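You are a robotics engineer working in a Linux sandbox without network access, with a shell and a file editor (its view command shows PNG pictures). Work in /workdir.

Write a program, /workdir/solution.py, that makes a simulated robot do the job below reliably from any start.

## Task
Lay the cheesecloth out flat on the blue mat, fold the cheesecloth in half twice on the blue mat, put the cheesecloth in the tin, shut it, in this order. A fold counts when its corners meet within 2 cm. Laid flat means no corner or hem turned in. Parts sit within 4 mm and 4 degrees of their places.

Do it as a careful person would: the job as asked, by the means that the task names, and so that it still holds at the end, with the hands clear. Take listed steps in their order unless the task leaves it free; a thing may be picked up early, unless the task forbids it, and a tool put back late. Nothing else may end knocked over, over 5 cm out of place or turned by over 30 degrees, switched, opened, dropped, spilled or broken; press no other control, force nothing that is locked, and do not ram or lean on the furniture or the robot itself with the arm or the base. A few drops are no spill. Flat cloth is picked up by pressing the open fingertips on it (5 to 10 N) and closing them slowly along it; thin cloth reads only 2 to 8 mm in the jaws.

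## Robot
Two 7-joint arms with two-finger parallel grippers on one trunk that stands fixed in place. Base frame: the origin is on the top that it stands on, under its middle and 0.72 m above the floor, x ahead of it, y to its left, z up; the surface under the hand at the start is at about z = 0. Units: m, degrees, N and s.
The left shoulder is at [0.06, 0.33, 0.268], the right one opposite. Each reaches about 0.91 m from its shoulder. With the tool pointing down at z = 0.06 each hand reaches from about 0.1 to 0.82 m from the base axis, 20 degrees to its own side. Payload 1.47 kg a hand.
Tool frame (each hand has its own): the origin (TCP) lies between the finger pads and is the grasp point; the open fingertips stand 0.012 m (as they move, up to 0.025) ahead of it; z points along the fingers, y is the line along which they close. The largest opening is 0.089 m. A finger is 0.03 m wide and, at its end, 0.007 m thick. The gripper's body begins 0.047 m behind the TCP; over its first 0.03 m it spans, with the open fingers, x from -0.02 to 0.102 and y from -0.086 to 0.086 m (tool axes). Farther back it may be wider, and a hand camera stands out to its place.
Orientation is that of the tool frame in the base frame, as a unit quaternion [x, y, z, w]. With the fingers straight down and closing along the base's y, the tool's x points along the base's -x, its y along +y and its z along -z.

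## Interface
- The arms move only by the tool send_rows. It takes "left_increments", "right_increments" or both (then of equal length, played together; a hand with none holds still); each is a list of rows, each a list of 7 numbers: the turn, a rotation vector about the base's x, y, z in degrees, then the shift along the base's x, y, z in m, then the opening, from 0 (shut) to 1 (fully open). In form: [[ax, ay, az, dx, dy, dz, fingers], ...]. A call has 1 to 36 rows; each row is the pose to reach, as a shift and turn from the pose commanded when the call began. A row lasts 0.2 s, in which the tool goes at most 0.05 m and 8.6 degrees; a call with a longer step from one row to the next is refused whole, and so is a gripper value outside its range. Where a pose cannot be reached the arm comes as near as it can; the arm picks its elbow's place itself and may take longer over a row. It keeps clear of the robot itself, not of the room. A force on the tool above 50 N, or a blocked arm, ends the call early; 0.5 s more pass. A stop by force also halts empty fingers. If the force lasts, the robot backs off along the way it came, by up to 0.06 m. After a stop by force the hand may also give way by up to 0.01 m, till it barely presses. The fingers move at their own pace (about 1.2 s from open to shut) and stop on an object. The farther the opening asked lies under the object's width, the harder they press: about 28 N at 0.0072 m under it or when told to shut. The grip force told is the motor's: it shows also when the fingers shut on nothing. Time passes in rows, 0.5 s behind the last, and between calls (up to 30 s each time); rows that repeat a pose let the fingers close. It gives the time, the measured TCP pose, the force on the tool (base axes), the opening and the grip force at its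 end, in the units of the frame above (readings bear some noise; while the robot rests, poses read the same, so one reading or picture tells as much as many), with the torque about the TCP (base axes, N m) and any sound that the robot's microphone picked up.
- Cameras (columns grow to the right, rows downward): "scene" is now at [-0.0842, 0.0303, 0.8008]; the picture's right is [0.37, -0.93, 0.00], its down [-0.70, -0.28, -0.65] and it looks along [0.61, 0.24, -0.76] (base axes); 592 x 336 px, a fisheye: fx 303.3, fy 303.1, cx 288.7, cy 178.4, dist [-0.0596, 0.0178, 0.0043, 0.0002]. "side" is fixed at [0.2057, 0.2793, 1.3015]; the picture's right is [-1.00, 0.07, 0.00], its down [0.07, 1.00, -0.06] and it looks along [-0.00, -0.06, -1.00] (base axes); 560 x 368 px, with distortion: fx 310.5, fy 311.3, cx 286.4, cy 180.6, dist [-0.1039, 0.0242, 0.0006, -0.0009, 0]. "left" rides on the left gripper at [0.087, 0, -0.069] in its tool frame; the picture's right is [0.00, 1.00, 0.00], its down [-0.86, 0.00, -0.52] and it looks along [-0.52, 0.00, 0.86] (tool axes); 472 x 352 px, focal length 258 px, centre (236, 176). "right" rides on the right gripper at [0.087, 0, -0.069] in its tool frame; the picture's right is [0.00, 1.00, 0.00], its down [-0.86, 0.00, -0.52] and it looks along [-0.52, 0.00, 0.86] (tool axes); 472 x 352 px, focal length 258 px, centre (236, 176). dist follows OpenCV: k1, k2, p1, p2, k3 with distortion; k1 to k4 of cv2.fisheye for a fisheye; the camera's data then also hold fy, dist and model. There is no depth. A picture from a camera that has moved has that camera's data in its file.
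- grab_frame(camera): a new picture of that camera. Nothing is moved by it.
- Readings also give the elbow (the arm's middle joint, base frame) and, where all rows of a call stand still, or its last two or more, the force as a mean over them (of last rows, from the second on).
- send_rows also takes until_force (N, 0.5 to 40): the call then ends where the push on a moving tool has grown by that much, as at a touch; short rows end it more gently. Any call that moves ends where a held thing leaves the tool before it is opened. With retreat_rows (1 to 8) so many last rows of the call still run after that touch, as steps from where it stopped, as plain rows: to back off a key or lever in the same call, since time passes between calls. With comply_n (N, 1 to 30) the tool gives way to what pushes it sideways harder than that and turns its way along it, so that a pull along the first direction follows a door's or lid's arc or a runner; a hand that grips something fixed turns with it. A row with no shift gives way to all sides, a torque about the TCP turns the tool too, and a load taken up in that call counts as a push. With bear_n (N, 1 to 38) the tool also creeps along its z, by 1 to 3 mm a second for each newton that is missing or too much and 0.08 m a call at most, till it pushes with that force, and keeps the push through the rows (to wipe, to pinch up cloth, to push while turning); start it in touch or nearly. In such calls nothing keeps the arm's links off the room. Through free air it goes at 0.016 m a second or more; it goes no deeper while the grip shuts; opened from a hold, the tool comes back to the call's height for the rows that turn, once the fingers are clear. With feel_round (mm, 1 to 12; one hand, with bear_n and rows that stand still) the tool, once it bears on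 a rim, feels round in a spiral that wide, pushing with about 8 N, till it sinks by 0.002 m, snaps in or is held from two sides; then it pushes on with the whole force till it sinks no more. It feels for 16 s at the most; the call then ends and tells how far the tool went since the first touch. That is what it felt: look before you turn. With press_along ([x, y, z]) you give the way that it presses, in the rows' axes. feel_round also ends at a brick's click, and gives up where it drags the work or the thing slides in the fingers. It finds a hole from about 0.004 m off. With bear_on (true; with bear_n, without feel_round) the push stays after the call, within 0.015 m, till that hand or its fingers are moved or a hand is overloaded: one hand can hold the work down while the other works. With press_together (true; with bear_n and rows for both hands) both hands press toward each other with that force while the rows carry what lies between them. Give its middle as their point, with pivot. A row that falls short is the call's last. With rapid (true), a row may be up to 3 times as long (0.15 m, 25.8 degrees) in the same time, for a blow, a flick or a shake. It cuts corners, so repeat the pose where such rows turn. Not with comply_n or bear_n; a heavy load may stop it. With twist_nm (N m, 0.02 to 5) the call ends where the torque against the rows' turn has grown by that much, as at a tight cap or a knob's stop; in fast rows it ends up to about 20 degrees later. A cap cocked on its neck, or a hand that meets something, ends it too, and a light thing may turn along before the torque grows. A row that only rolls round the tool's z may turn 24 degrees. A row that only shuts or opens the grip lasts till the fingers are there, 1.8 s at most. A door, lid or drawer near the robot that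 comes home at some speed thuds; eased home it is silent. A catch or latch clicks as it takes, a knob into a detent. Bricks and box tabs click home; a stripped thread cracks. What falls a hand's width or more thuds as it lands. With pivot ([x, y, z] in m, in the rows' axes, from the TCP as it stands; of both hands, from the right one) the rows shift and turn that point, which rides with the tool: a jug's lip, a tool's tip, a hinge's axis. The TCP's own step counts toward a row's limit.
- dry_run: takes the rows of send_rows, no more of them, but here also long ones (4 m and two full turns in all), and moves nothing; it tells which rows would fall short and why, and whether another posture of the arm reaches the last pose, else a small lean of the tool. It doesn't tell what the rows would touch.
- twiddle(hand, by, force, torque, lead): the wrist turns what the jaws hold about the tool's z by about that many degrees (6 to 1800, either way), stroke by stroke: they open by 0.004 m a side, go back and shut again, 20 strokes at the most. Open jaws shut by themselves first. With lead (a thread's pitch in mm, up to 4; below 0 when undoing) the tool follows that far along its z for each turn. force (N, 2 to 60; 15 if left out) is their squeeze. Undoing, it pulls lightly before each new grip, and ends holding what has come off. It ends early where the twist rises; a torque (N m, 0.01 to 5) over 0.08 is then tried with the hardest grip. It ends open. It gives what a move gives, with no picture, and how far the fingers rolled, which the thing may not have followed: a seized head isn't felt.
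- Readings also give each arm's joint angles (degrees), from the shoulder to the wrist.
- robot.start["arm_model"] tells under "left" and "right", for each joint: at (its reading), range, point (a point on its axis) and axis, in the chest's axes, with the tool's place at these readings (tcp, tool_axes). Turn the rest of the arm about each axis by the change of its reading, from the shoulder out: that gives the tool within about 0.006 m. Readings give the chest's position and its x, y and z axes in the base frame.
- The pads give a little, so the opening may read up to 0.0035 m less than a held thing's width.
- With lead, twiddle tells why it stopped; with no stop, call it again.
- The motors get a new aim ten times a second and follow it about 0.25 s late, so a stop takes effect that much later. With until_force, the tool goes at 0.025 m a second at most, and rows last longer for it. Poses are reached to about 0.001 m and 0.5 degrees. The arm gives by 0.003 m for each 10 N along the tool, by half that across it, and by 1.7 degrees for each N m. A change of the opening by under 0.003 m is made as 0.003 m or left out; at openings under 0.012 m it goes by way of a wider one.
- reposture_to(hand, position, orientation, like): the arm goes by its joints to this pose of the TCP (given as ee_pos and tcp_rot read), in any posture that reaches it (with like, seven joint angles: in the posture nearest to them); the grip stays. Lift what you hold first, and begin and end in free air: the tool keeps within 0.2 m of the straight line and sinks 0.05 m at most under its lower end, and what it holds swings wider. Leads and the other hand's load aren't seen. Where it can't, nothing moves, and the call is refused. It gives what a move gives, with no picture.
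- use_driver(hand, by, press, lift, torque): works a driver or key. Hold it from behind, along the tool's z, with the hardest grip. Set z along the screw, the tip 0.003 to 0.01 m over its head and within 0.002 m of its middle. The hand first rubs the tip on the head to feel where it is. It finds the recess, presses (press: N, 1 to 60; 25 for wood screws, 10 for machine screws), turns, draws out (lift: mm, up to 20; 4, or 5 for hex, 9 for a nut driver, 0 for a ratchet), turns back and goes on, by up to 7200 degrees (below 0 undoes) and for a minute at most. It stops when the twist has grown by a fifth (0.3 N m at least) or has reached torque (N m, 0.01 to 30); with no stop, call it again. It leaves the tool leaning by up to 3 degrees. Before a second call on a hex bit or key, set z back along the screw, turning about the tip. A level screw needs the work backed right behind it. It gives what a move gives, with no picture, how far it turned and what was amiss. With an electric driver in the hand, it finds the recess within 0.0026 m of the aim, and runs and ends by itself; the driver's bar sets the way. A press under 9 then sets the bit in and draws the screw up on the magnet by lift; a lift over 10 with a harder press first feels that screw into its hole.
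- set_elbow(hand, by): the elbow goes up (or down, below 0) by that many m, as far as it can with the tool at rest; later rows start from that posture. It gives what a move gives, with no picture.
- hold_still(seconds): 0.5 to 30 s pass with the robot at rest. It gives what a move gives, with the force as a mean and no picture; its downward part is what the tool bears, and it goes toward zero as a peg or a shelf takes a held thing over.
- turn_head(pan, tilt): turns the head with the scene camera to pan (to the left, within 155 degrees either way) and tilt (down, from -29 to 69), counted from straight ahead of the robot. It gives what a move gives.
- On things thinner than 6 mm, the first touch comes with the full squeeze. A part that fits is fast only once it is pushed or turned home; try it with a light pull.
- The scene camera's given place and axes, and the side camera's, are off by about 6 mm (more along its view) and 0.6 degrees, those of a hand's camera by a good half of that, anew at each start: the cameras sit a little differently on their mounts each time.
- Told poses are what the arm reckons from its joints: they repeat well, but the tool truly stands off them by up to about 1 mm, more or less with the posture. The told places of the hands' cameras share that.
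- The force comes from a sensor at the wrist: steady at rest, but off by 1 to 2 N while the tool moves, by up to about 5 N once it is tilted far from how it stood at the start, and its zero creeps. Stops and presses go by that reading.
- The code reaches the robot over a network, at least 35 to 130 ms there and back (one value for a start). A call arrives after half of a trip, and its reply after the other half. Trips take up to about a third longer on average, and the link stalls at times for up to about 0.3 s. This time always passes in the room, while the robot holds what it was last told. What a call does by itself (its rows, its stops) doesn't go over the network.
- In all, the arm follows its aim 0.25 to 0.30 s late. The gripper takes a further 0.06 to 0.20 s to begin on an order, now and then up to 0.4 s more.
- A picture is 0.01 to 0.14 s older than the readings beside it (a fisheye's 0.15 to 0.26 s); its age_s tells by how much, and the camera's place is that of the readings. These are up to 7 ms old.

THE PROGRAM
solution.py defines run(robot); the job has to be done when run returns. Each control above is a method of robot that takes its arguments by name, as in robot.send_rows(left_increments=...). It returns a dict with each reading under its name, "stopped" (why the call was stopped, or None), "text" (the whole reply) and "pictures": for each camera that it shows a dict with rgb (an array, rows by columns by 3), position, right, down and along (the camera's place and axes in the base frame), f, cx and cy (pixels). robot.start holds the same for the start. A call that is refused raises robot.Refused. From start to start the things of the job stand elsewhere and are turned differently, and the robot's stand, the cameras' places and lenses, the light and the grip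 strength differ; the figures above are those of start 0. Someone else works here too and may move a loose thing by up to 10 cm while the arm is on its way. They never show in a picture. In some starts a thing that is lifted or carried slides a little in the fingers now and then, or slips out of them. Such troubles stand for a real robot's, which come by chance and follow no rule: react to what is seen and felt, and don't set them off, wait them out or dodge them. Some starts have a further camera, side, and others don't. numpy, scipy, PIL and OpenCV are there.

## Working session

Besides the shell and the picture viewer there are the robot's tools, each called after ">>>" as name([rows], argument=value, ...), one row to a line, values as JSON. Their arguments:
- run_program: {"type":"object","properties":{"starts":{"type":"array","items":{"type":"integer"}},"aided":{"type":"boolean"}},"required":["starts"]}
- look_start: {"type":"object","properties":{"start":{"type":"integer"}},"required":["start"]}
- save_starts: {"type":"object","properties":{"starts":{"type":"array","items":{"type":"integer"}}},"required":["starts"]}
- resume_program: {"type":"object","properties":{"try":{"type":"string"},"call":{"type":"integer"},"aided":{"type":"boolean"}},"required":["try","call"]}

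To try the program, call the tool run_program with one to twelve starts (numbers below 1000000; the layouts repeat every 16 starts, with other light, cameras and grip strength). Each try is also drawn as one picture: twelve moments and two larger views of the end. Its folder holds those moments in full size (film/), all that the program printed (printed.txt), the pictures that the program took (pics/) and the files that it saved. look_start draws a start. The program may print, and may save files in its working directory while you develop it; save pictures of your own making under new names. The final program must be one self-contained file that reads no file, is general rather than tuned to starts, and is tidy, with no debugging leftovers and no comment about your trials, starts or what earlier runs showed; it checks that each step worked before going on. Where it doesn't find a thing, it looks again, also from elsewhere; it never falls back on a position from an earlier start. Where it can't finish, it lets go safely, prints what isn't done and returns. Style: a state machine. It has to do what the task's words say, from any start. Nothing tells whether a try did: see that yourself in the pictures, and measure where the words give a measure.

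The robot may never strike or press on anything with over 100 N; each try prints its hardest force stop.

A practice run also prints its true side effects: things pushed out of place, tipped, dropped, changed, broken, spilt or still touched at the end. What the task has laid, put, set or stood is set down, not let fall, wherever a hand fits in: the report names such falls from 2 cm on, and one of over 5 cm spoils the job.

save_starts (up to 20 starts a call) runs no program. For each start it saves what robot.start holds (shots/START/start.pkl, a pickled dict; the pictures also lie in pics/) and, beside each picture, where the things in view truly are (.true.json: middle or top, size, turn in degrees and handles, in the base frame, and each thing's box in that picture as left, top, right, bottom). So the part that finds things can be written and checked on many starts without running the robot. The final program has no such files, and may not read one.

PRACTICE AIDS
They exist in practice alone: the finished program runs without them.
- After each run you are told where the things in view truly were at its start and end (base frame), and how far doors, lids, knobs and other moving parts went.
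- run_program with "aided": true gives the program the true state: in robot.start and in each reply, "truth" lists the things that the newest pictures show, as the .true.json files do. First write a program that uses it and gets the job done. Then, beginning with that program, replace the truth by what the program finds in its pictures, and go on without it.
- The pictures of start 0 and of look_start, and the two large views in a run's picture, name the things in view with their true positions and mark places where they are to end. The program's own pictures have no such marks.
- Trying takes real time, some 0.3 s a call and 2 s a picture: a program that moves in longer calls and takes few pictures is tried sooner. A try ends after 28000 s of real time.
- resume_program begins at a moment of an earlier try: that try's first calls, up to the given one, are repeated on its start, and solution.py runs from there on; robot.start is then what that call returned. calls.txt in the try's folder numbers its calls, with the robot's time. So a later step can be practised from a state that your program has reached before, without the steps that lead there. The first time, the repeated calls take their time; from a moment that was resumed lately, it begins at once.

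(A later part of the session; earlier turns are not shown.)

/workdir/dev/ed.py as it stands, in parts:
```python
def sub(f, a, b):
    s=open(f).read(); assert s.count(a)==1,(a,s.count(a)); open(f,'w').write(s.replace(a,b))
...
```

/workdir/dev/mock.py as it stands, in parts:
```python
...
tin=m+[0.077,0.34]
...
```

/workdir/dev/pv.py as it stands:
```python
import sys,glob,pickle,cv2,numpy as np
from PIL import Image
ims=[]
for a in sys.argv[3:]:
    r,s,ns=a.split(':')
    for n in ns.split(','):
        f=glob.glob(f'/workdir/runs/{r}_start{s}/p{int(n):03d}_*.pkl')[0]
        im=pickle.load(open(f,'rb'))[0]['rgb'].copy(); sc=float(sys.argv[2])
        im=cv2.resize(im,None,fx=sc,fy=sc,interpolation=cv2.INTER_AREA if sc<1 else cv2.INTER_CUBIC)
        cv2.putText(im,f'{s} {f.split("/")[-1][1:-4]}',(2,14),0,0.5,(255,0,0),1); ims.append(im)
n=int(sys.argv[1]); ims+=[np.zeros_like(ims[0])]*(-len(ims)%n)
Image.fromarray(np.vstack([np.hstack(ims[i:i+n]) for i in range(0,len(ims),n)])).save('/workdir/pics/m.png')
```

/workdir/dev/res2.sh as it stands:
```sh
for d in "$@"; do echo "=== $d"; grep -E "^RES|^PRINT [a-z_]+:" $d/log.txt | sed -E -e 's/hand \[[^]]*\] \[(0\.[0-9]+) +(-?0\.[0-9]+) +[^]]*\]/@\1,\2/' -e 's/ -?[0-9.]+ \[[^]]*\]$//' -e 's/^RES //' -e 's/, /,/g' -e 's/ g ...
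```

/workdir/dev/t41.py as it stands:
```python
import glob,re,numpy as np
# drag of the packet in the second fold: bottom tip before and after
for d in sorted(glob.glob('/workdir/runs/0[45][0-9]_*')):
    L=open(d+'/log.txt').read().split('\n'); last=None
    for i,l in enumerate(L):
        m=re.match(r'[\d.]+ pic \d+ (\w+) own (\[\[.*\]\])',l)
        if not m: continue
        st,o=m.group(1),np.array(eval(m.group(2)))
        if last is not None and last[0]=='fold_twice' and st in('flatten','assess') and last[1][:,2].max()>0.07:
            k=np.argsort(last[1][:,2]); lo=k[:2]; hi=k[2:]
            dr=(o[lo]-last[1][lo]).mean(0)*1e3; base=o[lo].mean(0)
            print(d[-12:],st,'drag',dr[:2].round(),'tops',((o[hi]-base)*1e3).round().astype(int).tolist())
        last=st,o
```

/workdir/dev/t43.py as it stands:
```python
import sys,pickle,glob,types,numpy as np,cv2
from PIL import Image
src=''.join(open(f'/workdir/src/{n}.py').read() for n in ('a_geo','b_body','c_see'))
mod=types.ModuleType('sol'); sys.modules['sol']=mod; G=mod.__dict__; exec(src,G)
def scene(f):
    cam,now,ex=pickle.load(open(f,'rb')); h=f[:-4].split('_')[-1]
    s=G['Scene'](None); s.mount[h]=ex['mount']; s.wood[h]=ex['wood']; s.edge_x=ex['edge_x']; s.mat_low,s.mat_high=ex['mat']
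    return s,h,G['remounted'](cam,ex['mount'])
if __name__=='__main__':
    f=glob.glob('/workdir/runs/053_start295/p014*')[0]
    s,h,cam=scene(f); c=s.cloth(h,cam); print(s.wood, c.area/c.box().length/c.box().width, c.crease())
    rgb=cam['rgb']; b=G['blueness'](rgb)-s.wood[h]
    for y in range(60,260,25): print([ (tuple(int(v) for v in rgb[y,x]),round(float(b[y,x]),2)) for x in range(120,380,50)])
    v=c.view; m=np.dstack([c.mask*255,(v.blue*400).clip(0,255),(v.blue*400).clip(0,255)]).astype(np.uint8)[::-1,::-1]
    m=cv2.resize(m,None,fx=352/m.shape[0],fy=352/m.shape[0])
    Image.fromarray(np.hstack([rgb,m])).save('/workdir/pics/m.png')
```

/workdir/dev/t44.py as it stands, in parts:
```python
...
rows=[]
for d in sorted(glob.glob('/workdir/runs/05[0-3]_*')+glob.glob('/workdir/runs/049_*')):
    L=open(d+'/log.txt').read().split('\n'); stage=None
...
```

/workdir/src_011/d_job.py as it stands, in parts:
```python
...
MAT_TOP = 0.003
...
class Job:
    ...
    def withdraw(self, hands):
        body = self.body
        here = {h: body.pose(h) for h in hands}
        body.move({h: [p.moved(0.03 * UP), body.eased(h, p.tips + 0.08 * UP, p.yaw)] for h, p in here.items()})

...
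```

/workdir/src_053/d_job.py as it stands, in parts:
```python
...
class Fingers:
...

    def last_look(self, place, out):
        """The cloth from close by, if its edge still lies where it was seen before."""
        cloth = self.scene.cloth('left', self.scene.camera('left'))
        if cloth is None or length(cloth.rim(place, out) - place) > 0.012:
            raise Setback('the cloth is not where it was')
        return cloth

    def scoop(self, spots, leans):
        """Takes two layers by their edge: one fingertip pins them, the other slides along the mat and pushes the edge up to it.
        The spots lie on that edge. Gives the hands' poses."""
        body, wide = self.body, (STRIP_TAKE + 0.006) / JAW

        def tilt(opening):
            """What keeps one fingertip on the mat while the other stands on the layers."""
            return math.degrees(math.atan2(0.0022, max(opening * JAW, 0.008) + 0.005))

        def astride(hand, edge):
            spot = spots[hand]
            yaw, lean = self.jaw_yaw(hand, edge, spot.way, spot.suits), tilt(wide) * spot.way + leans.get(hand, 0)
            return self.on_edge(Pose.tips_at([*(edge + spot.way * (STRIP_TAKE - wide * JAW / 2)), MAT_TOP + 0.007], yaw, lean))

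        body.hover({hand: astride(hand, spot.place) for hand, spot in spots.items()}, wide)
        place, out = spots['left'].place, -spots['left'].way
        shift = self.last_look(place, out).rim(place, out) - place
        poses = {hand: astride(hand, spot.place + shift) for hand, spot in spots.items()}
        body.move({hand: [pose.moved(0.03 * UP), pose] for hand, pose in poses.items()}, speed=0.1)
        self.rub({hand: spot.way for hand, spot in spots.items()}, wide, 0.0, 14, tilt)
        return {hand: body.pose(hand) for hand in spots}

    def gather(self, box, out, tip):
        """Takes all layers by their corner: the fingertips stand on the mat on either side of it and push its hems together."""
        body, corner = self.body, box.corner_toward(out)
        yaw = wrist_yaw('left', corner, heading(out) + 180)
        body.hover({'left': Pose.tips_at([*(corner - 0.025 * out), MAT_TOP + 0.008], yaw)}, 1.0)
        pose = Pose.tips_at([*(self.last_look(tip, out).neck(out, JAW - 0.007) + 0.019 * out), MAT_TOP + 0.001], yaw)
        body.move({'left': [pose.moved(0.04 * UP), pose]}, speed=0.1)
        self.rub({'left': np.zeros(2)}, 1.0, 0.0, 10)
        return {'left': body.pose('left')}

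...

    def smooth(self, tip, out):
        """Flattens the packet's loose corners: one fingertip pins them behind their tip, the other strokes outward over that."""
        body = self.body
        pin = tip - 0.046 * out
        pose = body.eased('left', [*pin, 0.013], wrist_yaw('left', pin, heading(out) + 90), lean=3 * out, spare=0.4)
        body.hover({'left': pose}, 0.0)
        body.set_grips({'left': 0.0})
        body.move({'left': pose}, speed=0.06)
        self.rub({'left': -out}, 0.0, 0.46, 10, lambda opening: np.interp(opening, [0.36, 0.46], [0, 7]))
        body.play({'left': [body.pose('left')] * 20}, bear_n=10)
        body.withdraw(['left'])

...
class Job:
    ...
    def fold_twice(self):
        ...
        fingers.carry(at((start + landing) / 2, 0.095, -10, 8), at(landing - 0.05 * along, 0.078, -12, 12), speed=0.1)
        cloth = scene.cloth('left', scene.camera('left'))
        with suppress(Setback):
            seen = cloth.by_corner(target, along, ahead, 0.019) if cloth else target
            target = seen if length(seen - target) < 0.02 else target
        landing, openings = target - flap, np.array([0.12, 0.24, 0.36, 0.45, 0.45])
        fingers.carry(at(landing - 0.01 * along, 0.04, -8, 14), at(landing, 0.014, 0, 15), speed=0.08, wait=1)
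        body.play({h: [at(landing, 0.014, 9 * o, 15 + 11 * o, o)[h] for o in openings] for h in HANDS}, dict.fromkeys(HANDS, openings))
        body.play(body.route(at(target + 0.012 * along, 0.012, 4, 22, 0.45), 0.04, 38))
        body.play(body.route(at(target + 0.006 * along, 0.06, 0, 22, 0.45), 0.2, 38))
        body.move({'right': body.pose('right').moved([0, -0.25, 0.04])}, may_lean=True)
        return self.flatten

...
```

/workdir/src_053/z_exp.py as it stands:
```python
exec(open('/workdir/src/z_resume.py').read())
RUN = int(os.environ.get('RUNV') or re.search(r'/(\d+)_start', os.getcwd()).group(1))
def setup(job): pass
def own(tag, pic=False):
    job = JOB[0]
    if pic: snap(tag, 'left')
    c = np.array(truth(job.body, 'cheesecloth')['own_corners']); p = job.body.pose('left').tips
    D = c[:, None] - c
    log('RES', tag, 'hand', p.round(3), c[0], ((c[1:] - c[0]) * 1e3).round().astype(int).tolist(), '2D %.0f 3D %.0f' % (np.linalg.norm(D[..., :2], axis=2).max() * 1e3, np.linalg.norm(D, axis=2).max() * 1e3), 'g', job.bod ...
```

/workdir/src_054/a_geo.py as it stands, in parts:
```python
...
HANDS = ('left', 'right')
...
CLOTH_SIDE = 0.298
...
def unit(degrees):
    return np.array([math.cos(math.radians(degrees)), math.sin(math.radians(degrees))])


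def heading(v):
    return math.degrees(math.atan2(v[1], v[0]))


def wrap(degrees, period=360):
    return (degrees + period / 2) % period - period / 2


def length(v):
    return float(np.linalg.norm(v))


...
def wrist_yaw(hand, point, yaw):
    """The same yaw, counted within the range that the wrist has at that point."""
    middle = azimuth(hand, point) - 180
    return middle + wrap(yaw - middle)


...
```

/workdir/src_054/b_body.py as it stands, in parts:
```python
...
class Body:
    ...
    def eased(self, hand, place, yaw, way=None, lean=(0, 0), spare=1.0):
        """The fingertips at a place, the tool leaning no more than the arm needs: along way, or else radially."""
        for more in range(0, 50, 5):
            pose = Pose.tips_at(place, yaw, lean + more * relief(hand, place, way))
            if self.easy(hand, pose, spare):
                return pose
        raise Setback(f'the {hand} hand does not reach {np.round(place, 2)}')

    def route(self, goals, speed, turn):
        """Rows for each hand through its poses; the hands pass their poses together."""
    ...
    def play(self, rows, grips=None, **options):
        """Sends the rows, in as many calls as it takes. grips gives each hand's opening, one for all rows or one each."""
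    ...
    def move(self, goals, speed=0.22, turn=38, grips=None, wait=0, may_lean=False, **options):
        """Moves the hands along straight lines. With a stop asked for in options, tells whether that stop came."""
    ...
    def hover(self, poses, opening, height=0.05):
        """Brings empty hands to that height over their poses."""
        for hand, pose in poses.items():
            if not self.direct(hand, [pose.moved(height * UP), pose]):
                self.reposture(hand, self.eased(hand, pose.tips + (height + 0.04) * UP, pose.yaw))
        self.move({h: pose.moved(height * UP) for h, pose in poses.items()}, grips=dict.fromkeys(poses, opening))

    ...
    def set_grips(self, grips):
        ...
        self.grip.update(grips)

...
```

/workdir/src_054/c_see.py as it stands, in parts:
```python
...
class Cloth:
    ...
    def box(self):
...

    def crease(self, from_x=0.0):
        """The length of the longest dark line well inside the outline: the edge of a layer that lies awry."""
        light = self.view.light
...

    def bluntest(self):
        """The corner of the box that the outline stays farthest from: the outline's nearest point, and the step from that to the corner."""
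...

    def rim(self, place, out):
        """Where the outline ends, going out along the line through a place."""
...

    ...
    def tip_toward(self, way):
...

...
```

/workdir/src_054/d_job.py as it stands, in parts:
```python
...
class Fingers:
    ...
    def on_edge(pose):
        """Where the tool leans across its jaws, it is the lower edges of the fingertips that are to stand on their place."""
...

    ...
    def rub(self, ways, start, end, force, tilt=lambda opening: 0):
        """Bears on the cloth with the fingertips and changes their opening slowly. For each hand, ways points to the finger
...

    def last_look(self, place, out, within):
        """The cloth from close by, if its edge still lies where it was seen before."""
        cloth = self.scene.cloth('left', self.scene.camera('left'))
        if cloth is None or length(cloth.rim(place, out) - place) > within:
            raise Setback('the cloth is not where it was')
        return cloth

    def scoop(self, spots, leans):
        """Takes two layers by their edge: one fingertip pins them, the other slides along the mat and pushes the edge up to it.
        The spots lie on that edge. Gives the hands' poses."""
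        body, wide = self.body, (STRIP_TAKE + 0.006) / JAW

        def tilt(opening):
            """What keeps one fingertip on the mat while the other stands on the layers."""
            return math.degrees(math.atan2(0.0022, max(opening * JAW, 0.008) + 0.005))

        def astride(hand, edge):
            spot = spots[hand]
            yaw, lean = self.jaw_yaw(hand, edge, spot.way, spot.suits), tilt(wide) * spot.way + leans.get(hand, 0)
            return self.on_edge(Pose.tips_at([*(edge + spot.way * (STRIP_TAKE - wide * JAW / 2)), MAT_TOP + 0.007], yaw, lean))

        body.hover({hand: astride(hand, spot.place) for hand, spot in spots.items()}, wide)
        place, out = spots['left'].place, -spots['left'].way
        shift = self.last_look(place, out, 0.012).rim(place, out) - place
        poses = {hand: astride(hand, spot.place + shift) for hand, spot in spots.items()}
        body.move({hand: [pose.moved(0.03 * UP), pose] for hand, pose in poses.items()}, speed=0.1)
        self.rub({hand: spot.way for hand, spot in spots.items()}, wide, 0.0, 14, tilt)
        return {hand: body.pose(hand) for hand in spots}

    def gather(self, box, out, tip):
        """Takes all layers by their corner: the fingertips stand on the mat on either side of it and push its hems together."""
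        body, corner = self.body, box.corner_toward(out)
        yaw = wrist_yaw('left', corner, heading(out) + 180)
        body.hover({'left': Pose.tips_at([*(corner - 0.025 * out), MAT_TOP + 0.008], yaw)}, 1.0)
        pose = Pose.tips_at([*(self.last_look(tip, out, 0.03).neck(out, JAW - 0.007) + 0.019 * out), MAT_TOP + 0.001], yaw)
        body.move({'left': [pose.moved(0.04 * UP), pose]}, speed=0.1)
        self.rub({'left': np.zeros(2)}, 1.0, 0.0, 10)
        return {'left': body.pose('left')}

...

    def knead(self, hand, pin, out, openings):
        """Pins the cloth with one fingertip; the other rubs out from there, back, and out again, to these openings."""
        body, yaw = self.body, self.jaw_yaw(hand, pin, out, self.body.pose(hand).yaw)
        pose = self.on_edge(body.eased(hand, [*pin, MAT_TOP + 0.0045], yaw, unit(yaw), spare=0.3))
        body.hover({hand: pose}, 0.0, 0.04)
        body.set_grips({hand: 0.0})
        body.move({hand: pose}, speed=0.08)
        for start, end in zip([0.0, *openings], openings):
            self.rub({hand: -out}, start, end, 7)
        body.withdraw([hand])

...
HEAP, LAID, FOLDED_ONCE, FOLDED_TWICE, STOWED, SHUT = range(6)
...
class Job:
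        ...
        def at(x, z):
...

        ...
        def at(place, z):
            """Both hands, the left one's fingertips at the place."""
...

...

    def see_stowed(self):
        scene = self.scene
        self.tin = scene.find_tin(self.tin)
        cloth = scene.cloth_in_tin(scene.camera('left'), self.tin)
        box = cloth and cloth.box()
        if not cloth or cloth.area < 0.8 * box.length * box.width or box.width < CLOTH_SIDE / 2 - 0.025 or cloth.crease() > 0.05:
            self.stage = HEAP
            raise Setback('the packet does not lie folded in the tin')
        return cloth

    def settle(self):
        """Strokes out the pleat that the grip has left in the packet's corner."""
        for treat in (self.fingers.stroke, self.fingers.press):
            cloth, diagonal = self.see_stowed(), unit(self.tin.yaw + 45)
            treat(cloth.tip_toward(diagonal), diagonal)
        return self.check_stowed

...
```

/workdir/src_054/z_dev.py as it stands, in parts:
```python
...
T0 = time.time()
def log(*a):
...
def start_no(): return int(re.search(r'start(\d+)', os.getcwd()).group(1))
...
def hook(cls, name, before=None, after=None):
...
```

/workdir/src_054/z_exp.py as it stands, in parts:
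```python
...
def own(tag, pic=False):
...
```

```bash
cd /workdir; cp src_053/d_job.py src/d_job.py; cd dev; cat > e55.py <<'E'
from ed import *
sub(D,'''    def last_look(self, place, out):''','''    def last_look(self, place, out, within):''')
sub(D,'''length(cloth.rim(place, out) - place) > 0.012:''','''length(cloth.rim(place, out) - place) > within:''')
sub(D,'''self.last_look(place, out).rim(place, out)''','''self.last_look(place, out, 0.012).rim(place, out)''')
sub(D,'''self.last_look(tip, out).neck''','''self.last_look(tip, out, 0.03).neck''')
s=open(D).read()
a=s.index('    def smooth(self, tip, out):'); b=s.index('    def knead(')
s=s[:a]+'''    def stand(self, hand, pose):
        """Brings the shut fingertips down to a pose."""
        self.body.hover({hand: pose}, 0.0, 0.045)
        self.body.set_grips({hand: 0.0})
        self.body.move({hand: pose}, speed=0.07)

    def smooth(self, tip, out):
        """Flattens the packet's loose corners: one fingertip pins them behind their tip, the other strokes outward over that."""
        body, pin = self.body, tip - 0.046 * out
        self.stand('left', body.eased('left', [*pin, 0.013], wrist_yaw('left', pin, heading(out) + 90), lean=3 * out, spare=0.4))
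        self.rub({'left': -out}, 0.0, 0.46, 10, lambda opening: np.interp(opening, [0.36, 0.46], [0, 7]))
        body.play({'left': [body.pose('left')] * 20}, bear_n=10)
        body.withdraw(['left'])

    def press(self, tip, out):
        """Presses the packet's loose corners down on each other for some seconds."""
        body, place = self.body, tip - 0.016 * out
        pose = body.eased('left', [*place, 0.012], wrist_yaw('left', place, heading(out) + 180), spare=0.4)
        self.stand('left', pose)
        body.play({'left': [pose] * 30}, bear_n=10)
        body.withdraw(['left'])

'''+s[b:]
open(D,'w').write(s)
sub(D,'''        pose = self.on_edge(body.eased(hand, [*pin, MAT_TOP + 0.0045], yaw, unit(yaw), spare=0.3))
        body.hover({hand: pose}, 0.0, 0.04)
        body.set_grips({hand: 0.0})
        body.move({hand: pose}, speed=0.08)
''','''        self.stand(hand, self.on_edge(body.eased(hand, [*pin, MAT_TOP + 0.0045], yaw, unit(yaw), spare=0.3)))
''')
sub(D,'''        """Strokes out the pleat that the grip has left in the packet's corner."""
        for _ in range(2):
            cloth, diagonal = self.see_stowed(), unit(self.tin.yaw + 45)
            self.fingers.smooth(cloth.tip_toward(diagonal), diagonal)''','''        """Presses down the pleat that the grip has left in the packet's corner."""
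        cloth, diagonal = self.see_stowed(), unit(self.tin.yaw + 45)
        self.fingers.press(cloth.tip_toward(diagonal), diagonal)''')
sub(D,'''        body.play(body.route(at(target + 0.012 * along, 0.012, 4, 22, 0.45), 0.04, 38))
''','''        arc = [at(landing + (flap + 0.012 * along) * share, z, 4, 22, 0.45)
               for share, z in ((0.12, 0.014), (0.4, 0.023), (0.55, 0.023), (0.85, 0.014), (1.0, 0.012))]
        body.play(body.route({hand: [stage[hand] for stage in arc] for hand in HANDS}, 0.04, 38))
''')
sub(D,'''            if self.stage == FOLDED_TWICE and box.length < CLOTH_SIDE / 2 + 0.026 and box.width > CLOTH_SIDE / 2 - 0.012 \\
                    and cloth.crease(box.middle[0]) < 0.035:
''','''            if self.stage == FOLDED_TWICE and box.length < CLOTH_SIDE / 2 + 0.023 and box.width > CLOTH_SIDE / 2 - 0.005 \\
                    and np.ptp(cloth.edge @ unit(wrap(box.yaw, 90) + 90)) < CLOTH_SIDE / 2 + 0.0158 and cloth.crease(box.middle[0]) < 0.03:
''')
sub(D,'''        if not cloth or cloth.area < 0.8 * box.length * box.width or box.width < CLOTH_SIDE / 2 - 0.025 or cloth.crease() > 0.05:''',
'''        if not cloth or cloth.area < fill * box.length * box.width or box.width < CLOTH_SIDE / 2 - 0.025 or cloth.crease() > 0.05:''')
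sub(D,'''    def see_stowed(self):
''','''    def see_stowed(self, fill):
        """The packet in the tin, if it fills that share of its box."""
''')
sub(D,"self.see_stowed(), unit","self.see_stowed(0.8), unit")
sub(D,"        self.see_stowed()\n","        self.see_stowed(0.885)\n")
E
python3 e55.py; cd ..; cat > src/x26.py <<'E'
exec(open('/workdir/src/z_exp.py').read())
N = start_no()
def setup(job):
    rec = job.recover
    def recover():
        return None if time.time() - T0 > (700 if job.stage < FOLDED_ONCE else 1300) else rec()
    job.recover = recover
hook(Job, 'fold_twice', before=lambda s: own('strip'))
hook(Fingers, 'smooth', before=lambda s, *a: own('presmooth'))
hook(Fingers, 'press', before=lambda s, *a: own('prepress'))
hook(Job, 'stow', before=lambda s: own('onmat'))
hook(Job, 'take_lid', before=lambda s: own('final'))
hook(Cloth, 'crease', after=lambda s, r, *a: log(f'     crease {r:.3f} blunt {length(s.bluntest()[1]):.3f}'))
E
sh build.sh x26; timeout 200 python3 dev/mock.py 0 | tail -3; grep -E "fold_twice" /tmp/mock/000_start0/moves.txt | tail -6 | cut -c1-200
```

```text
The cloth lies folded in the shut tin.
['check_shut'] 14
147.4 +0.1 grab_frame picture<camera<fold_twice
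149.4 +2.0 send_rows move<carry<fold_twice | l [0.439  0.2709 0.014 ] -180 [-4.  0.] g3.0 J[20, 8, -11, 143, 4, 33, 6] F[0.0, 0.0, 0.0] | r [0.33   0.2709 0.019 ] -0 [13. 15.] g3.0 J[64, 38, 2, 102, -
151.0 +1.6 send_rows fold_twice | l [0.439  0.2908 0.0154] -180 [-4.  4.] g39.9 J[21, 8, -13, 143, -3, 34, 10] F[0.0, 0.0, 0.0] | r [0.3292 0.2896 0.0307] -0 [13. 20.] g39.9 J[64, 38, 3, 102, -19, 17,
153.8 +2.8 send_rows fold_twice | l [0.439  0.3548 0.0134] -180 [-4.  4.] g39.9 J[16, 8, -17, 144, -3, 33, 1] F[0.0, 0.0, 0.0] | r [0.3291 0.3534 0.0294] -0 [13. 22.] g39.9 J[66, 48, 4, 87, -18, 21, -
154.8 +1.0 send_rows fold_twice | l [0.439  0.3488 0.06  ] -180 [-4. -0.] g39.9 J[15, 0, -17, 143, 0, 42, -3] F[0.0, 0.0, 0.0] | r [0.3291 0.3474 0.0774] 0 [13. 22.] g39.9 J[64, 42, 6, 88, -17, 26, -9
156.6 +1.8 send_rows move<fold_twice | r [0.3291 0.0974 0.1174] -0 [13. 22.] g39.9 J[42, 0, 16, 143, 3, 11, -125] F[0.0, 0.0, 0.0]
```

>>> run_program(starts=[320,321,322,323,324,327,328,330,331,332,333,334], aided=true)

```text
start 320: the program ran to its end; ended at 285 s after 142 calls; force stops 0; side effects: none; picture: runs/055_start320/film.png
truly, at the start (base frame, m): cheesecloth middle [0.357, -0.159, 0.017], its own corners [[0.275, -0.187, 0.003], [0.284, -0.099, 0.001], [0.316, -0.063, 0.001], [0.497, -0.163, 0.002]], 32% lying open; blue mat top [0.325, 0.2, 0.003], turned 90.0 degrees; tin top [0.402, 0.54, 0.004], turned 90.0 degrees; tin lid middle [0.073, 0.624, 0.02], turned 43.0 degrees
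truly, at the end (base frame, m): cheesecloth middle [0.397, 0.537, 0.008], its own corners [[0.462, 0.609, 0.005], [0.46, 0.614, 0.006], [0.459, 0.616, 0.014], [0.464, 0.604, 0.016]], 27% lying open; blue mat top [0.325, 0.2, 0.003], turned 90.0 degrees; tin top [0.402, 0.54, 0.004], turned 90.0 degrees; tin lid middle [0.403, 0.539, 0.058], turned 90.0 degrees; tin middle [0.402, 0.54, 0.025], turned 90.0 degrees
The cloth lies folded in the shut tin.
['check_shut'] 993

start 321: the program ran to its end; ended at 321 s after 170 calls; force stops 0; side effects: none; picture: runs/055_start321/film.png
truly, at the start (base frame, m): cheesecloth middle [0.208, -0.137, 0.018], its own corners [[0.127, -0.19, 0.001], [0.116, -0.099, 0.001], [0.158, -0.024, 0.002], [0.363, -0.167, 0.001]], 37% lying open; blue mat top [0.225, 0.25, 0.003], turned 90.0 degrees; tin top [0.302, 0.59, 0.004], turned 90.0 degrees; tin lid middle [0.008, 0.719, 0.02], turned -37.0 degrees; tin middle [0.302, 0.59, 0.025], turned 90.0 degrees
truly, at the end (base frame, m): cheesecloth middle [0.295, 0.581, 0.01], its own corners [[0.354, 0.649, 0.005], [0.37, 0.642, 0.005], [0.371, 0.657, 0.008], [0.369, 0.629, 0.017]], 26% lying open; blue mat top [0.225, 0.25, 0.003], turned 90.0 degrees; tin top [0.302, 0.59, 0.004], turned 90.0 degrees; tin lid middle [0.302, 0.59, 0.058], turned -90.0 degrees; tin middle [0.302, 0.59, 0.025], turned 90.0 degrees
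shut: the lid does not go down over the rim
The cloth lies folded in the shut tin.
['check_shut'] 1176

start 322: the program ran to its end; ended at 295 s after 150 calls; force stops 0; side effects: none; picture: runs/055_start322/film.png
truly, at the start (base frame, m): cheesecloth middle [0.231, -0.187, 0.016], its own corners [[0.134, -0.193, 0.004], [0.153, -0.105, 0.001], [0.207, -0.071, 0.001], [0.358, -0.258, 0.002]], 36% lying open; blue mat top [0.275, 0.25, 0.003], turned 90.0 degrees; tin top [0.352, 0.59, 0.004], turned 90.0 degrees; tin lid middle [0.025, 0.634, 0.02], turned 78.0 degrees; tin middle [0.352, 0.59, 0.025], turned 90.0 degrees
truly, at the end (base frame, m): cheesecloth middle [0.348, 0.591, 0.011], its own corners [[0.413, 0.656, 0.005], [0.415, 0.658, 0.007], [0.425, 0.661, 0.008], [0.417, 0.643, 0.009]], 26% lying open; blue mat top [0.275, 0.25, 0.003], turned 90.0 degrees; tin top [0.352, 0.59, 0.004], turned 90.0 degrees; tin lid middle [0.351, 0.589, 0.058], turned 90.0 degrees; tin middle [0.352, 0.59, 0.025], turned 90.0 degrees
The cloth lies folded in the shut tin.
['check_shut'] 1091

start 323: the program ran to its end; ended at 225 s after 98 calls; force stops 0; side effects: none; picture: runs/055_start323/film.png
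truly, at the start (base frame, m): cheesecloth middle [0.307, -0.122, 0.019], its own corners [[0.234, -0.184, 0.001], [0.236, -0.085, 0.001], [0.239, -0.028, 0.008], [0.46, -0.141, 0.002]], 37% lying open; blue mat top [0.275, 0.25, 0.003], turned 90.0 degrees; tin top [0.352, 0.59, 0.004], turned 90.0 degrees; tin lid middle [0.002, 0.628, 0.02], turned 73.0 degrees; tin middle [0.352, 0.59, 0.025], turned 90.0 degrees
truly, at the end (base frame, m): cheesecloth middle [0.295, 0.236, 0.005], its own corners [[0.435, 0.392, 0.005], [0.443, 0.099, 0.004], [0.151, 0.085, 0.005], [0.143, 0.364, 0.004]], 96% lying open; blue mat top [0.275, 0.25, 0.003], turned 90.0 degrees; tin top [0.352, 0.59, 0.004], turned 90.0 degrees; tin lid middle [0.002, 0.628, 0.02], turned 73.0 degrees; tin middle [0.352, 0.59, 0.025], turned 90.0 degrees
assess: the cloth does not lie as it should
assess: the cloth does not lie as it should
['assess'] 888

start 324: the program ran to its end; ended at 249 s after 121 calls; force stops 0; side effects: none; picture: runs/055_start324/film.png
truly, at the start (base frame, m): cheesecloth middle [0.307, -0.13, 0.018], its own corners [[0.217, -0.14, 0.001], [0.213, -0.053, 0.001], [0.297, -0.019, 0.001], [0.443, -0.204, 0.001]], 36% lying open; blue mat top [0.325, 0.25, 0.003], turned 90.0 degrees; tin top [0.402, 0.59, 0.004], turned 90.0 degrees; tin lid middle [-0.012, 0.582, 0.02], turned 94.0 degrees; tin middle [0.402, 0.59, 0.025], turned 90.0 degrees
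truly, at the end (base frame, m): cheesecloth middle [0.401, 0.566, 0.022], its own corners [[0.416, 0.627, 0.005], [0.458, 0.644, 0.005], [0.47, 0.646, 0.009], [0.48, 0.629, 0.018]], 21% lying open; blue mat top [0.325, 0.25, 0.003], turned 90.0 degrees; tin top [0.402, 0.59, 0.004], turned 90.0 degrees; tin lid middle [-0.012, 0.582, 0.02], turned 94.0 degrees; tin middle [0.402, 0.59, 0.025], turned 90.0 degrees
settle: the packet does not lie folded in the tin
['settle'] 916

start 327: the program ran to its end; ended at 348 s after 180 calls; force stops 0; side effects: none; picture: runs/055_start327/film.png
truly, at the start (base frame, m): cheesecloth middle [0.321, -0.179, 0.015], its own corners [[0.231, -0.191, 0.003], [0.227, -0.106, 0.001], [0.303, -0.061, 0.001], [0.462, -0.235, 0.001]], 35% lying open; blue mat top [0.275, 0.25, 0.003], turned 90.0 degrees; tin top [0.352, 0.59, 0.004], turned 90.0 degrees; tin lid middle [0.025, 0.585, 0.02], turned 125.0 degrees; tin middle [0.352, 0.59, 0.025], turned 90.0 degrees
truly, at the end (base frame, m): cheesecloth middle [0.355, 0.584, 0.01], its own corners [[0.405, 0.664, 0.005], [0.407, 0.661, 0.006], [0.422, 0.662, 0.007], [0.425, 0.654, 0.013]], 27% lying open; blue mat top [0.275, 0.25, 0.003], turned 90.0 degrees; tin top [0.352, 0.59, 0.004], turned 90.0 degrees; tin lid middle [0.353, 0.591, 0.058], turned 90.0 degrees; tin middle [0.352, 0.59, 0.025], turned 90.0 degrees
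stow: a layer was missed
shut: stopped in row 5 (left hand): the held thing left the tool; the commanded pose is now the measured one
The cloth lies folded in the shut tin.
['check_shut'] 1259

start 328: the program ran to its end; ended at 206 s after 102 calls; force stops 0; side effects: none; picture: runs/055_start328/film.png
truly, at the start (base frame, m): cheesecloth middle [0.25, -0.138, 0.018], its own corners [[0.164, -0.156, 0.007], [0.151, -0.079, 0.001], [0.219, -0.029, 0.001], [0.396, -0.193, 0.001]], 36% lying open; blue mat top [0.275, 0.25, 0.003], turned 90.0 degrees; tin top [0.352, 0.59, 0.004], turned 90.0 degrees; tin lid middle [0.004, 0.611, 0.02], turned -128.0 degrees; tin middle [0.352, 0.59, 0.025], turned 90.0 degrees
truly, at the end (base frame, m): cheesecloth middle [0.367, 0.312, 0.009], its own corners [[0.431, 0.383, 0.004], [0.437, 0.38, 0.006], [0.44, 0.39, 0.011], [0.427, 0.369, 0.015]], 27% lying open; blue mat top [0.275, 0.25, 0.003], turned 90.0 degrees; tin top [0.352, 0.59, 0.004], turned 90.0 degrees; tin lid middle [0.004, 0.611, 0.02], turned -128.0 degrees; tin middle [0.352, 0.59, 0.025], turned 90.0 degrees
assess: the cloth does not lie as it should
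['assess'] 717

start 330: the program ran to its end; ended at 300 s after 144 calls; force stops 0; side effects: none; picture: runs/055_start330/film.png
truly, at the start (base frame, m): cheesecloth middle [0.292, -0.133, 0.017], its own corners [[0.2, -0.157, 0.004], [0.229, -0.065, 0.001], [0.253, -0.032, 0.001], [0.439, -0.182, 0.002]], 38% lying open; blue mat top [0.325, 0.2, 0.003], turned 90.0 degrees; tin top [0.402, 0.54, 0.004], turned 90.0 degrees; tin lid middle [0.108, 0.567, 0.02], turned 120.0 degrees
truly, at the end (base frame, m): cheesecloth middle [0.395, 0.542, 0.008], its own corners [[0.474, 0.603, 0.005], [0.471, 0.609, 0.005], [0.464, 0.612, 0.014], [0.466, 0.596, 0.021]], 27% lying open; blue mat top [0.325, 0.2, 0.003], turned 90.0 degrees; tin top [0.402, 0.54, 0.004], turned 90.0 degrees; tin lid middle [0.403, 0.541, 0.058], turned 90.0 degrees; tin middle [0.402, 0.54, 0.025], turned 90.0 degrees
The cloth lies folded in the shut tin.
['check_shut'] 1088

start 331: the program ran to its end; ended at 349 s after 153 calls; force stops 0; side effects: none; picture: runs/055_start331/film.png
truly, at the start (base frame, m): cheesecloth middle [0.279, -0.228, 0.017], its own corners [[0.194, -0.245, 0.01], [0.187, -0.164, 0.001], [0.253, -0.112, 0.001], [0.379, -0.243, 0.001]], 28% lying open; blue mat top [0.325, 0.2, 0.003], turned 90.0 degrees; tin top [0.402, 0.54, 0.004], turned 90.0 degrees; tin lid middle [0.105, 0.593, 0.02], turned 138.0 degrees
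truly, at the end (base frame, m): cheesecloth middle [0.372, 0.273, 0.008], its own corners [[0.439, 0.322, 0.023], [0.441, 0.348, 0.017], [0.437, 0.349, 0.004], [0.426, 0.346, 0.004]], 27% lying open; blue mat top [0.325, 0.2, 0.003], turned 90.0 degrees; tin top [0.402, 0.54, 0.004], turned 90.0 degrees; tin lid middle [0.105, 0.593, 0.02], turned 138.0 degrees; tin middle [0.402, 0.54, 0.025], turned 90.0 degrees
assess: the cloth does not lie as it should
assess: the cloth does not lie as it should
['assess'] 1409

start 332: the program ran to its end; ended at 413 s after 204 calls; force stops 0; side effects: none; picture: runs/055_start332/film.png
truly, at the start (base frame, m): cheesecloth middle [0.169, -0.117, 0.016], its own corners [[0.076, -0.124, 0.002], [0.077, -0.037, 0.001], [0.181, 0.001, 0.001], [0.295, -0.201, 0.002]], 35% lying open; blue mat top [0.225, 0.25, 0.003], turned 90.0 degrees; tin top [0.302, 0.59, 0.004], turned 90.0 degrees; tin lid middle [0.034, 0.649, 0.02], turned 82.0 degrees; tin middle [0.302, 0.59, 0.025], turned 90.0 degrees
truly, at the end (base frame, m): cheesecloth middle [0.29, 0.588, 0.01], its own corners [[0.346, 0.664, 0.005], [0.359, 0.657, 0.005], [0.356, 0.649, 0.021], [0.362, 0.647, 0.01]], 26% lying open; blue mat top [0.225, 0.25, 0.003], turned 90.0 degrees; tin top [0.302, 0.59, 0.004], turned 90.0 degrees; tin lid middle [0.302, 0.59, 0.058], turned 91.0 degrees; tin middle [0.302, 0.59, 0.025], turned 90.0 degrees
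The cloth lies folded in the shut tin.
['check_shut'] 1529

start 333: the program ran to its end; ended at 216 s after 103 calls; force stops 0; side effects: none; picture: runs/055_start333/film.png
truly, at the start (base frame, m): cheesecloth middle [0.237, -0.185, 0.018], its own corners [[0.155, -0.244, 0.003], [0.156, -0.139, 0.001], [0.166, -0.095, 0.001], [0.389, -0.193, 0.002]], 36% lying open; blue mat top [0.275, 0.15, 0.003], turned 90.0 degrees; tin top [0.352, 0.49, 0.004], turned 90.0 degrees; tin lid middle [0.044, 0.563, 0.02], turned 48.0 degrees; tin middle [0.352, 0.49, 0.025], turned 90.0 degrees
truly, at the end (base frame, m): cheesecloth middle [0.368, 0.204, 0.007], its own corners [[0.437, 0.275, 0.004], [0.439, 0.273, 0.005], [0.438, 0.276, 0.013], [0.427, 0.263, 0.016]], 26% lying open; blue mat top [0.275, 0.15, 0.003], turned 90.0 degrees; tin top [0.352, 0.49, 0.004], turned 90.0 degrees; tin lid middle [0.044, 0.563, 0.02], turned 48.0 degrees; tin middle [0.352, 0.49, 0.025], turned 90.0 degrees
assess: the cloth does not lie as it should
['assess'] 740

start 334: the program ran to its end; ended at 288 s after 145 calls; force stops 0; side effects: none; picture: runs/055_start334/film.png
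truly, at the start (base frame, m): cheesecloth middle [0.354, -0.195, 0.018], its own corners [[0.251, -0.19, 0.001], [0.313, -0.118, 0.001], [0.398, -0.07, 0.008], [0.459, -0.304, 0.002]], 37% lying open; blue mat top [0.325, 0.15, 0.003], turned 90.0 degrees; tin top [0.402, 0.49, 0.004], turned 90.0 degrees; tin lid middle [0.092, 0.561, 0.02], turned -90.0 degrees
truly, at the end (base frame, m): cheesecloth middle [0.401, 0.487, 0.012], its own corners [[0.457, 0.567, 0.005], [0.467, 0.564, 0.005], [0.463, 0.566, 0.014], [0.466, 0.55, 0.015]], 25% lying open; blue mat top [0.325, 0.15, 0.003], turned 90.0 degrees; tin top [0.402, 0.49, 0.004], turned 90.0 degrees; tin lid middle [0.402, 0.489, 0.058], turned -90.0 degrees; tin middle [0.402, 0.49, 0.025], turned 90.0 degrees
The cloth lies folded in the shut tin.
['check_shut'] 1073
```

```bash
cd /workdir; cp -r src src_055; sh dev/res2.sh runs/055_*; cd dev; python3 t41.py | grep ^055; sed -i "s/05\[0-3\]_\*')+glob.glob('\/workdir\/runs\/049_\*')/055_*')/" t44.py; python3 t44.py
```

```text
=== runs/055_start320
strip @0.425,0.324 [[4,-1,2],[9,-296,0],[4,-298,0]] 2D 298 3D 298 g0.088
presmooth @0.426,0.327 [[4,-1,2],[7,-1,13],[9,-18,16]] 2D 20 3D 26 g0.088
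onmat @0.43,0.328 [[3,-1,2],[7,0,11],[10,-9,8]] 2D 13 3D 16 g0.088
prepress @0.461,0.61 [[-2,5,0],[-2,2,15],[4,-8,14]] 2D 14 3D 20 g0.088
final @0.462,0.609 [[-2,5,1],[-3,6,9],[2,-5,11]] 2D 12 3D 15 g0.088
=== runs/055_start321
strip @0.384,0.383 [[6,-3,0],[6,-296,7],[2,-299,0]] 2D 299 3D 299 g0.088
presmooth @0.389,0.384 [[6,-1,0],[-5,10,10],[-10,-12,18]] 2D 23 3D 26 g0.088
onmat @0.392,0.386 [[7,-2,1],[-5,13,2],[-11,-7,17]] 2D 21 3D 26 g0.088
prepress @0.354,0.647 [[13,-9,6],[18,5,6],[14,-19,24]] 2D 24 3D 34 g0.088
final @0.354,0.649 [[16,-7,0],[17,8,3],[15,-20,12]] 2D 28 3D 29 g0.088
PRINT shut: the lid does not go down over the rim
final @0.354,0.649 [[16,-7,0],[17,8,3],[15,-20,12]] 2D 28 3D 29 g0.088
=== runs/055_start322
strip @0.422,0.389 [[7,-2,1],[12,-299,1],[7,-299,0]] 2D 299 3D 299 g0.088
presmooth @0.427,0.384 [[7,-2,1],[7,2,14],[3,-20,17]] 2D 22 3D 26 g0.088
onmat @0.431,0.387 [[6,-2,1],[7,5,10],[3,-12,11]] 2D 17 3D 17 g0.088
prepress @0.413,0.656 [[2,2,1],[12,4,3],[3,-13,8]] 2D 19 3D 20 g0.088
final @0.413,0.656 [[2,2,2],[12,5,3],[4,-13,4]] 2D 20 3D 20 g0.088
=== runs/055_start323
PRINT assess: the cloth does not lie as it should
PRINT assess: the cloth does not lie as it should
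=== runs/055_start324
strip @0.42,0.377 [[12,-5,0],[12,-299,0],[7,-298,0]] 2D 299 3D 299 g0.088
presmooth @0.429,0.368 [[11,-4,0],[4,4,14],[-2,-12,18]] 2D 17 3D 24 g0.088
onmat @0.432,0.368 [[11,-4,0],[4,7,12],[0,-7,14]] 2D 15 3D 18 g0.088
PRINT settle: the packet does not lie folded in the tin
=== runs/055_start327
strip @0.427,0.381 [[5,-4,0],[6,-299,2],[1,-298,0]] 2D 299 3D 299 g0.088
presmooth @0.431,0.378 [[3,-2,1],[4,3,16],[7,-26,20]] 2D 29 3D 34 g0.088
onmat @0.437,0.384 [[4,-2,1],[5,5,12],[11,-13,10]] 2D 19 3D 20 g0.088
PRINT stow: a layer was missed
onmat @0.444,0.385 [[-5,0,2],[0,3,14],[-1,-8,16]] 2D 11 3D 18 g0.088
prepress @0.407,0.66 [[2,-3,5],[18,-4,5],[15,-9,19]] 2D 18 3D 26 g0.088
final @0.405,0.664 [[2,-3,1],[17,-2,2],[20,-10,8]] 2D 22 3D 24 g0.088
PRINT shut: stopped in row 5 (left hand): the held thing left the tool; the commanded pose is now the measured one
final @0.405,0.664 [[2,-3,1],[17,-2,2],[20,-10,8]] 2D 22 3D 24 g0.088
=== runs/055_start328
strip @0.427,0.382 [[7,-5,2],[3,-298,11],[0,-298,0]] 2D 298 3D 298 g0.088
presmooth @0.428,0.38 [[6,-2,1],[7,4,10],[3,-30,23]] 2D 34 3D 38 g0.088
PRINT assess: the cloth does not lie as it should
=== runs/055_start330
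strip @0.427,0.326 [[4,0,4],[0,-295,13],[-1,-298,0]] 2D 298 3D 298 g0.088
presmooth @0.433,0.319 [[4,-1,1],[5,-2,12],[-1,-15,19]] 2D 15 3D 24 g0.088
onmat @0.436,0.322 [[5,-1,1],[5,-1,10],[3,-4,10]] 2D 5 3D 11 g0.088
prepress @0.473,0.605 [[-3,7,0],[-10,6,14],[-10,-9,19]] 2D 17 3D 26 g0.088
final @0.474,0.603 [[-3,6,0],[-10,9,9],[-8,-7,16]] 2D 16 3D 21 g0.088
=== runs/055_start331
PRINT assess: the cloth does not lie as it should
strip @0.427,0.026 [[5,6,0],[2,302,1],[-8,299,0]] 2D 302 3D 302 g0.088
presmooth @0.434,0.305 [[1,24,-1],[1,27,-19],[-10,23,-20]] 2D 27 3D 33 g0.088
PRINT assess: the cloth does not lie as it should
=== runs/055_start332
strip @0.381,0.386 [[7,-4,0],[11,-298,0],[7,-295,0]] 2D 298 3D 298 g0.088
presmooth @0.384,0.38 [[9,-6,0],[4,-13,19],[1,-22,20]] 2D 22 3D 30 g0.088
onmat @0.388,0.382 [[10,-6,0],[4,1,17],[3,-15,15]] 2D 16 3D 21 g0.088
prepress @0.348,0.663 [[12,-7,0],[14,-10,20],[15,-16,3]] 2D 22 3D 26 g0.088
final @0.346,0.664 [[13,-7,0],[10,-15,16],[16,-17,5]] 2D 23 3D 24 g0.088
=== runs/055_start333
strip @0.43,0.273 [[1,-1,1],[1,-293,9],[-2,-298,0]] 2D 298 3D 298 g0.088
presmooth @0.435,0.27 [[2,-1,1],[1,-1,13],[-7,-25,20]] 2D 26 3D 33 g0.088
PRINT assess: the cloth does not lie as it should
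=== runs/055_start334
strip @0.427,0.274 [[4,0,3],[2,-292,10],[-3,-299,0]] 2D 299 3D 299 g0.088
presmooth @0.436,0.264 [[3,-1,2],[-1,4,10],[-14,-17,18]] 2D 25 3D 28 g0.088
onmat @0.437,0.263 [[4,-1,2],[1,5,8],[-6,-3,14]] 2D 11 3D 16 g0.088
prepress @0.456,0.565 [[10,-3,0],[6,-2,13],[9,-19,14]] 2D 21 3D 25 g0.088
final @0.457,0.567 [[10,-3,0],[6,-1,9],[9,-17,10]] 2D 19 3D 22 g0.088
055_start320 flatten drag [-5.  9.] tops [[7, -18, 15], [5, -1, 12]]
055_start321 flatten drag [0. 7.] tops [[-13, -12, 18], [-8, 11, 10]]
055_start322 flatten drag [-1.  2.] tops [[-1, -19, 16], [4, 3, 13]]
055_start324 flatten drag [ 4. -4.] tops [[-8, -10, 18], [-2, 6, 14]]
055_start327 flatten drag [-4.  4.] tops [[6, -25, 20], [3, 4, 16]]
055_start328 flatten drag [-4.  6.] tops [[0, -29, 22], [4, 5, 10]]
055_start330 flatten drag [ 1. -1.] tops [[-3, -15, 18], [3, -2, 12]]
055_start331 flatten drag [-1. 12.] tops [[5, -25, 20], [6, -1, 18]]
055_start332 flatten drag [ 1. -4.] tops [[-4, -19, 20], [-1, -10, 19]]
055_start333 flatten drag [ 1. -1.] tops [[-8, -25, 20], [0, -1, 12]]
055_start334 flatten drag [ 3. -3.] tops [[-16, -17, 17], [-3, 5, 9]]
055_start330 2D   5 3D  11 X 156 Y 156 Yfar 154 Ynear 153 Xleft 156 Xright 153 fill 0.955 crease 0 0 [[5, -1, 1], [5, -1, 10], [3, -4, 10]]
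055_start334 2D  11 3D  16 X 165 Y 157 Yfar 156 Ynear 154 Xleft 164 Xright 155 fill 0.922 crease 15 0 [[4, -1, 2], [1, 5, 8], [-6, -3, 14]]
055_start327 2D  11 3D  18 X 157 Y 157 Yfar 153 Ynear 156 Xleft 151 Xright 157 fill 0.943 crease 0 0 [[-5, 0, 2], [0, 3, 14], [-1, -8, 16]]
055_start320 2D  13 3D  16 X 158 Y 157 Yfar 157 Ynear 156 Xleft 158 Xright 155 fill 0.970 crease 0 0 [[3, -1, 2], [7, 0, 11], [10, -9, 8]]
055_start324 2D  15 3D  18 X 164 Y 160 Yfar 160 Ynear 158 Xleft 164 Xright 161 fill 0.964 crease 0 0 [[11, -4, 0], [4, 7, 12], [0, -7, 14]]
055_start332 2D  16 3D  21 X 166 Y 160 Yfar 159 Ynear 150 Xleft 166 Xright 158 fill 0.919 crease 19 0 [[10, -6, 0], [4, 1, 17], [3, -15, 15]]
055_start333 2D  17 3D  20 X 159 Y 155 Yfar 155 Ynear 152 Xleft 159 Xright 153 fill 0.934 crease 56 54 [[2, -2, 1], [1, 1, 9], [-10, -12, 12]]
055_start322 2D  17 3D  17 X 159 Y 161 Yfar 160 Ynear 157 Xleft 159 Xright 157 fill 0.955 crease 0 0 [[6, -2, 1], [7, 5, 10], [3, -12, 11]]
055_start327 2D  19 3D  20 X 158 Y 158 Yfar 157 Ynear 158 Xleft 157 Xright 158 fill 0.968 crease 8 8 [[4, -2, 1], [5, 5, 12], [11, -13, 10]]
055_start321 2D  21 3D  26 X 168 Y 163 Yfar 163 Ynear 152 Xleft 168 Xright 158 fill 0.904 crease 6 2 [[7, -2, 1], [-5, 13, 2], [-11, -7, 17]]
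055_start328 2D  25 3D  25 X 158 Y 156 Yfar 155 Ynear 155 Xleft 156 Xright 158 fill 0.973 crease 47 47 [[6, -3, 2], [9, 7, 7], [-4, -14, 11]]
055_start331 2D  27 3D  33 X 157 Y 158 Yfar 156 Ynear 157 Xleft 155 Xright 157 fill 0.975 crease 62 51 [[2, 26, -6], [-2, 27, -19], [-13, 24, -19]]
```

```bash
cd /workdir; for s in 328 333 331 324 323; do echo $s $(ls runs/055_start$s/p0*.pkl | xargs -n1 basename | tail -12 | sed 's/.pkl//'); done; grep -A40 "== stow" runs/055_start324/log.txt | cut -c1-230; grep -E "stow" runs/055_start324/moves.txt | sed -E 's/J\[[^]]*\]//g' | cut -c1-200 | tail -14
```

```text
328 p007_survey_left p008_survey_left p009_assess_right p010_take_trailing_corner_left p011_take_side_corner_left p012_assess_right p013_assess_left p014_fold_twice_left p015_fold_twice_left p016_fold_twice_left p017_flatten_left p018_assess_left
333 p007_survey_left p008_survey_left p009_assess_right p010_take_trailing_corner_left p011_take_side_corner_left p012_assess_right p013_assess_left p014_fold_twice_left p015_fold_twice_left p016_fold_twice_left p017_flatten_left p018_assess_left
331 p013_assess_right p014_assess_right p015_assess_right p016_take_trailing_corner_left p017_take_side_corner_left p018_assess_right p019_assess_left p020_fold_twice_left p021_fold_twice_left p022_fold_twice_left p023_flatten_left p024_assess_left
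324 p013_assess_left p014_fold_twice_left p015_fold_twice_left p016_fold_twice_left p017_flatten_left p018_assess_left p019_stow_left p020_stow_left p021_stow_left p022_stow_left p023_settle_left p024_settle_left
323 p006_survey_left p007_survey_left p008_survey_left p009_assess_right p010_assess_right p011_take_trailing_corner_left p012_take_side_corner_left p013_assess_right p014_assess_left p015_take_trailing_corner_right p016_take_side_corner_left p017_assess_right
208.1 == stow (stage 3; call 101)
210.5 pic 19 stow own [[0.432, 0.368, 0.004], [0.443, 0.364, 0.004], [0.436, 0.375, 0.016], [0.432, 0.361, 0.018]] open 0.27 top 0.027
     tin (B([0.402  0.5898] yaw 180.0 0.2160 x 0.2160 top 0.0000), B([0.4027 0.5898] yaw 0.1 0.2169 x 0.2169 top 0.0000))
213.6 pic 20 stow own [[0.432, 0.368, 0.004], [0.443, 0.364, 0.004], [0.436, 0.375, 0.016], [0.432, 0.361, 0.018]] open 0.27 top 0.027
     B([0.3494 0.2949] yaw 174.3 0.1756 x 0.1734 top 0.0000) fill 0.873 sight 0.73 sides [0.174 0.121 0.127 0.166]
228.9 pic 21 stow own [[0.402, 0.337, 0.055], [0.403, 0.337, 0.059], [0.403, 0.34, 0.073], [0.394, 0.331, 0.066]] open 0.2 top 0.085
234.6 pic 22 stow own [[0.418, 0.607, 0.035], [0.379, 0.565, 0.265], [0.376, 0.565, 0.285], [0.37, 0.558, 0.275]] open 0.1 top 0.285
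245.7 == settle (stage 4; call 117)
248.5 pic 23 settle own [[0.416, 0.627, 0.005], [0.458, 0.644, 0.005], [0.47, 0.646, 0.009], [0.48, 0.629, 0.018]] open 0.21 top 0.057
     tin (B([0.4025 0.5893] yaw 0.0 0.2170 x 0.2170 top 0.0000), B([0.4025 0.5896] yaw 0.1 0.2166 x 0.2166 top 0.0000))
248.5 pic 24 settle own [[0.416, 0.627, 0.005], [0.458, 0.644, 0.005], [0.47, 0.646, 0.009], [0.48, 0.629, 0.018]] open 0.21 top 0.057
     B([0.4039 0.5642] yaw 8.1 0.1691 x 0.1385 top 0.0000) fill 0.768 sight 0.83 sides [0.155 0.099 0.142 0.1  ]
PRINT settle: the packet does not lie folded in the tin
PRINT ['settle'] 916
227.3 +12.4 send_rows rub<gather<stow | l [0.428 0.359 0.003] -139 [0. 0.] g4.8  F[-1.4, 0.5, 8.4]
228.9 +1.6 send_rows move<check_layers<stow | l [0.3961 0.3322 0.0543] -139 [0. 0.] g4.8  F[-0.2, -0.4, 0.1]
228.9 +0.0 grab_frame picture<camera<check_layers<stow
231.6 +2.7 send_rows move<carry<stow | l [0.3523 0.2943 0.2456] -140 [-10.   1.] g4.4  F[-0.1, -0.4, 0.3]
234.6 +3.0 send_rows move<carry<stow | l [0.3742 0.5613 0.2645] -134 [11. 11.] g4.4  F[-0.4, -0.6, -0.2]
234.6 +0.0 grab_frame picture<camera<stow
236.8 +2.2 send_rows move<carry<stow | l [0.3362 0.5229 0.2574] -135 [-7. -7.] g4.4  F[-0.3, -0.3, 0.0]
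241.7 +4.9 send_rows move<carry<stow | l [0.4542 0.6422 0.0133] -135 [-7. -7.] g4.4  F[-0.2, -0.7, 0.3]
244.5 +2.8 send_rows release<stow | l [0.4543 0.6422 0.0134] -135 [-7. -7.] g71.2  F[-0.3, -0.6, 0.3]
245.7 +1.2 send_rows move<withdraw<stow | l [0.4541 0.6415 0.1037] -135 [0. 0.] g71.2  F[-0.2, -0.1, 0.5]
247.3 +1.6 reposture_to reposture<go<look<search<find_tin<see_stowed | l [0.3932 0.581  0.2667] -135 [11. 11.] g71.2  F[-0.6, -0.6, 0.2]
248.5 +1.2 send_rows set_grips<go<look<search<find_tin<see_stowed | l [0.3931 0.5809 0.2663] -135 [10. 10.] g88.7  F[-0.5, -0.3, 0.2]
248.5 +0.0 grab_frame picture<camera<look<search<find_tin<see_stowed
248.5 +0.0 grab_frame picture<camera<see_stowed<settle
```

```bash
cd /workdir; python3 dev/pv.py 4 0.85 055:328:17,18 055:333:17,18 055:324:18,21,22,24 055:323:13,17 055:331:13,24
```

```text
(no output)
```

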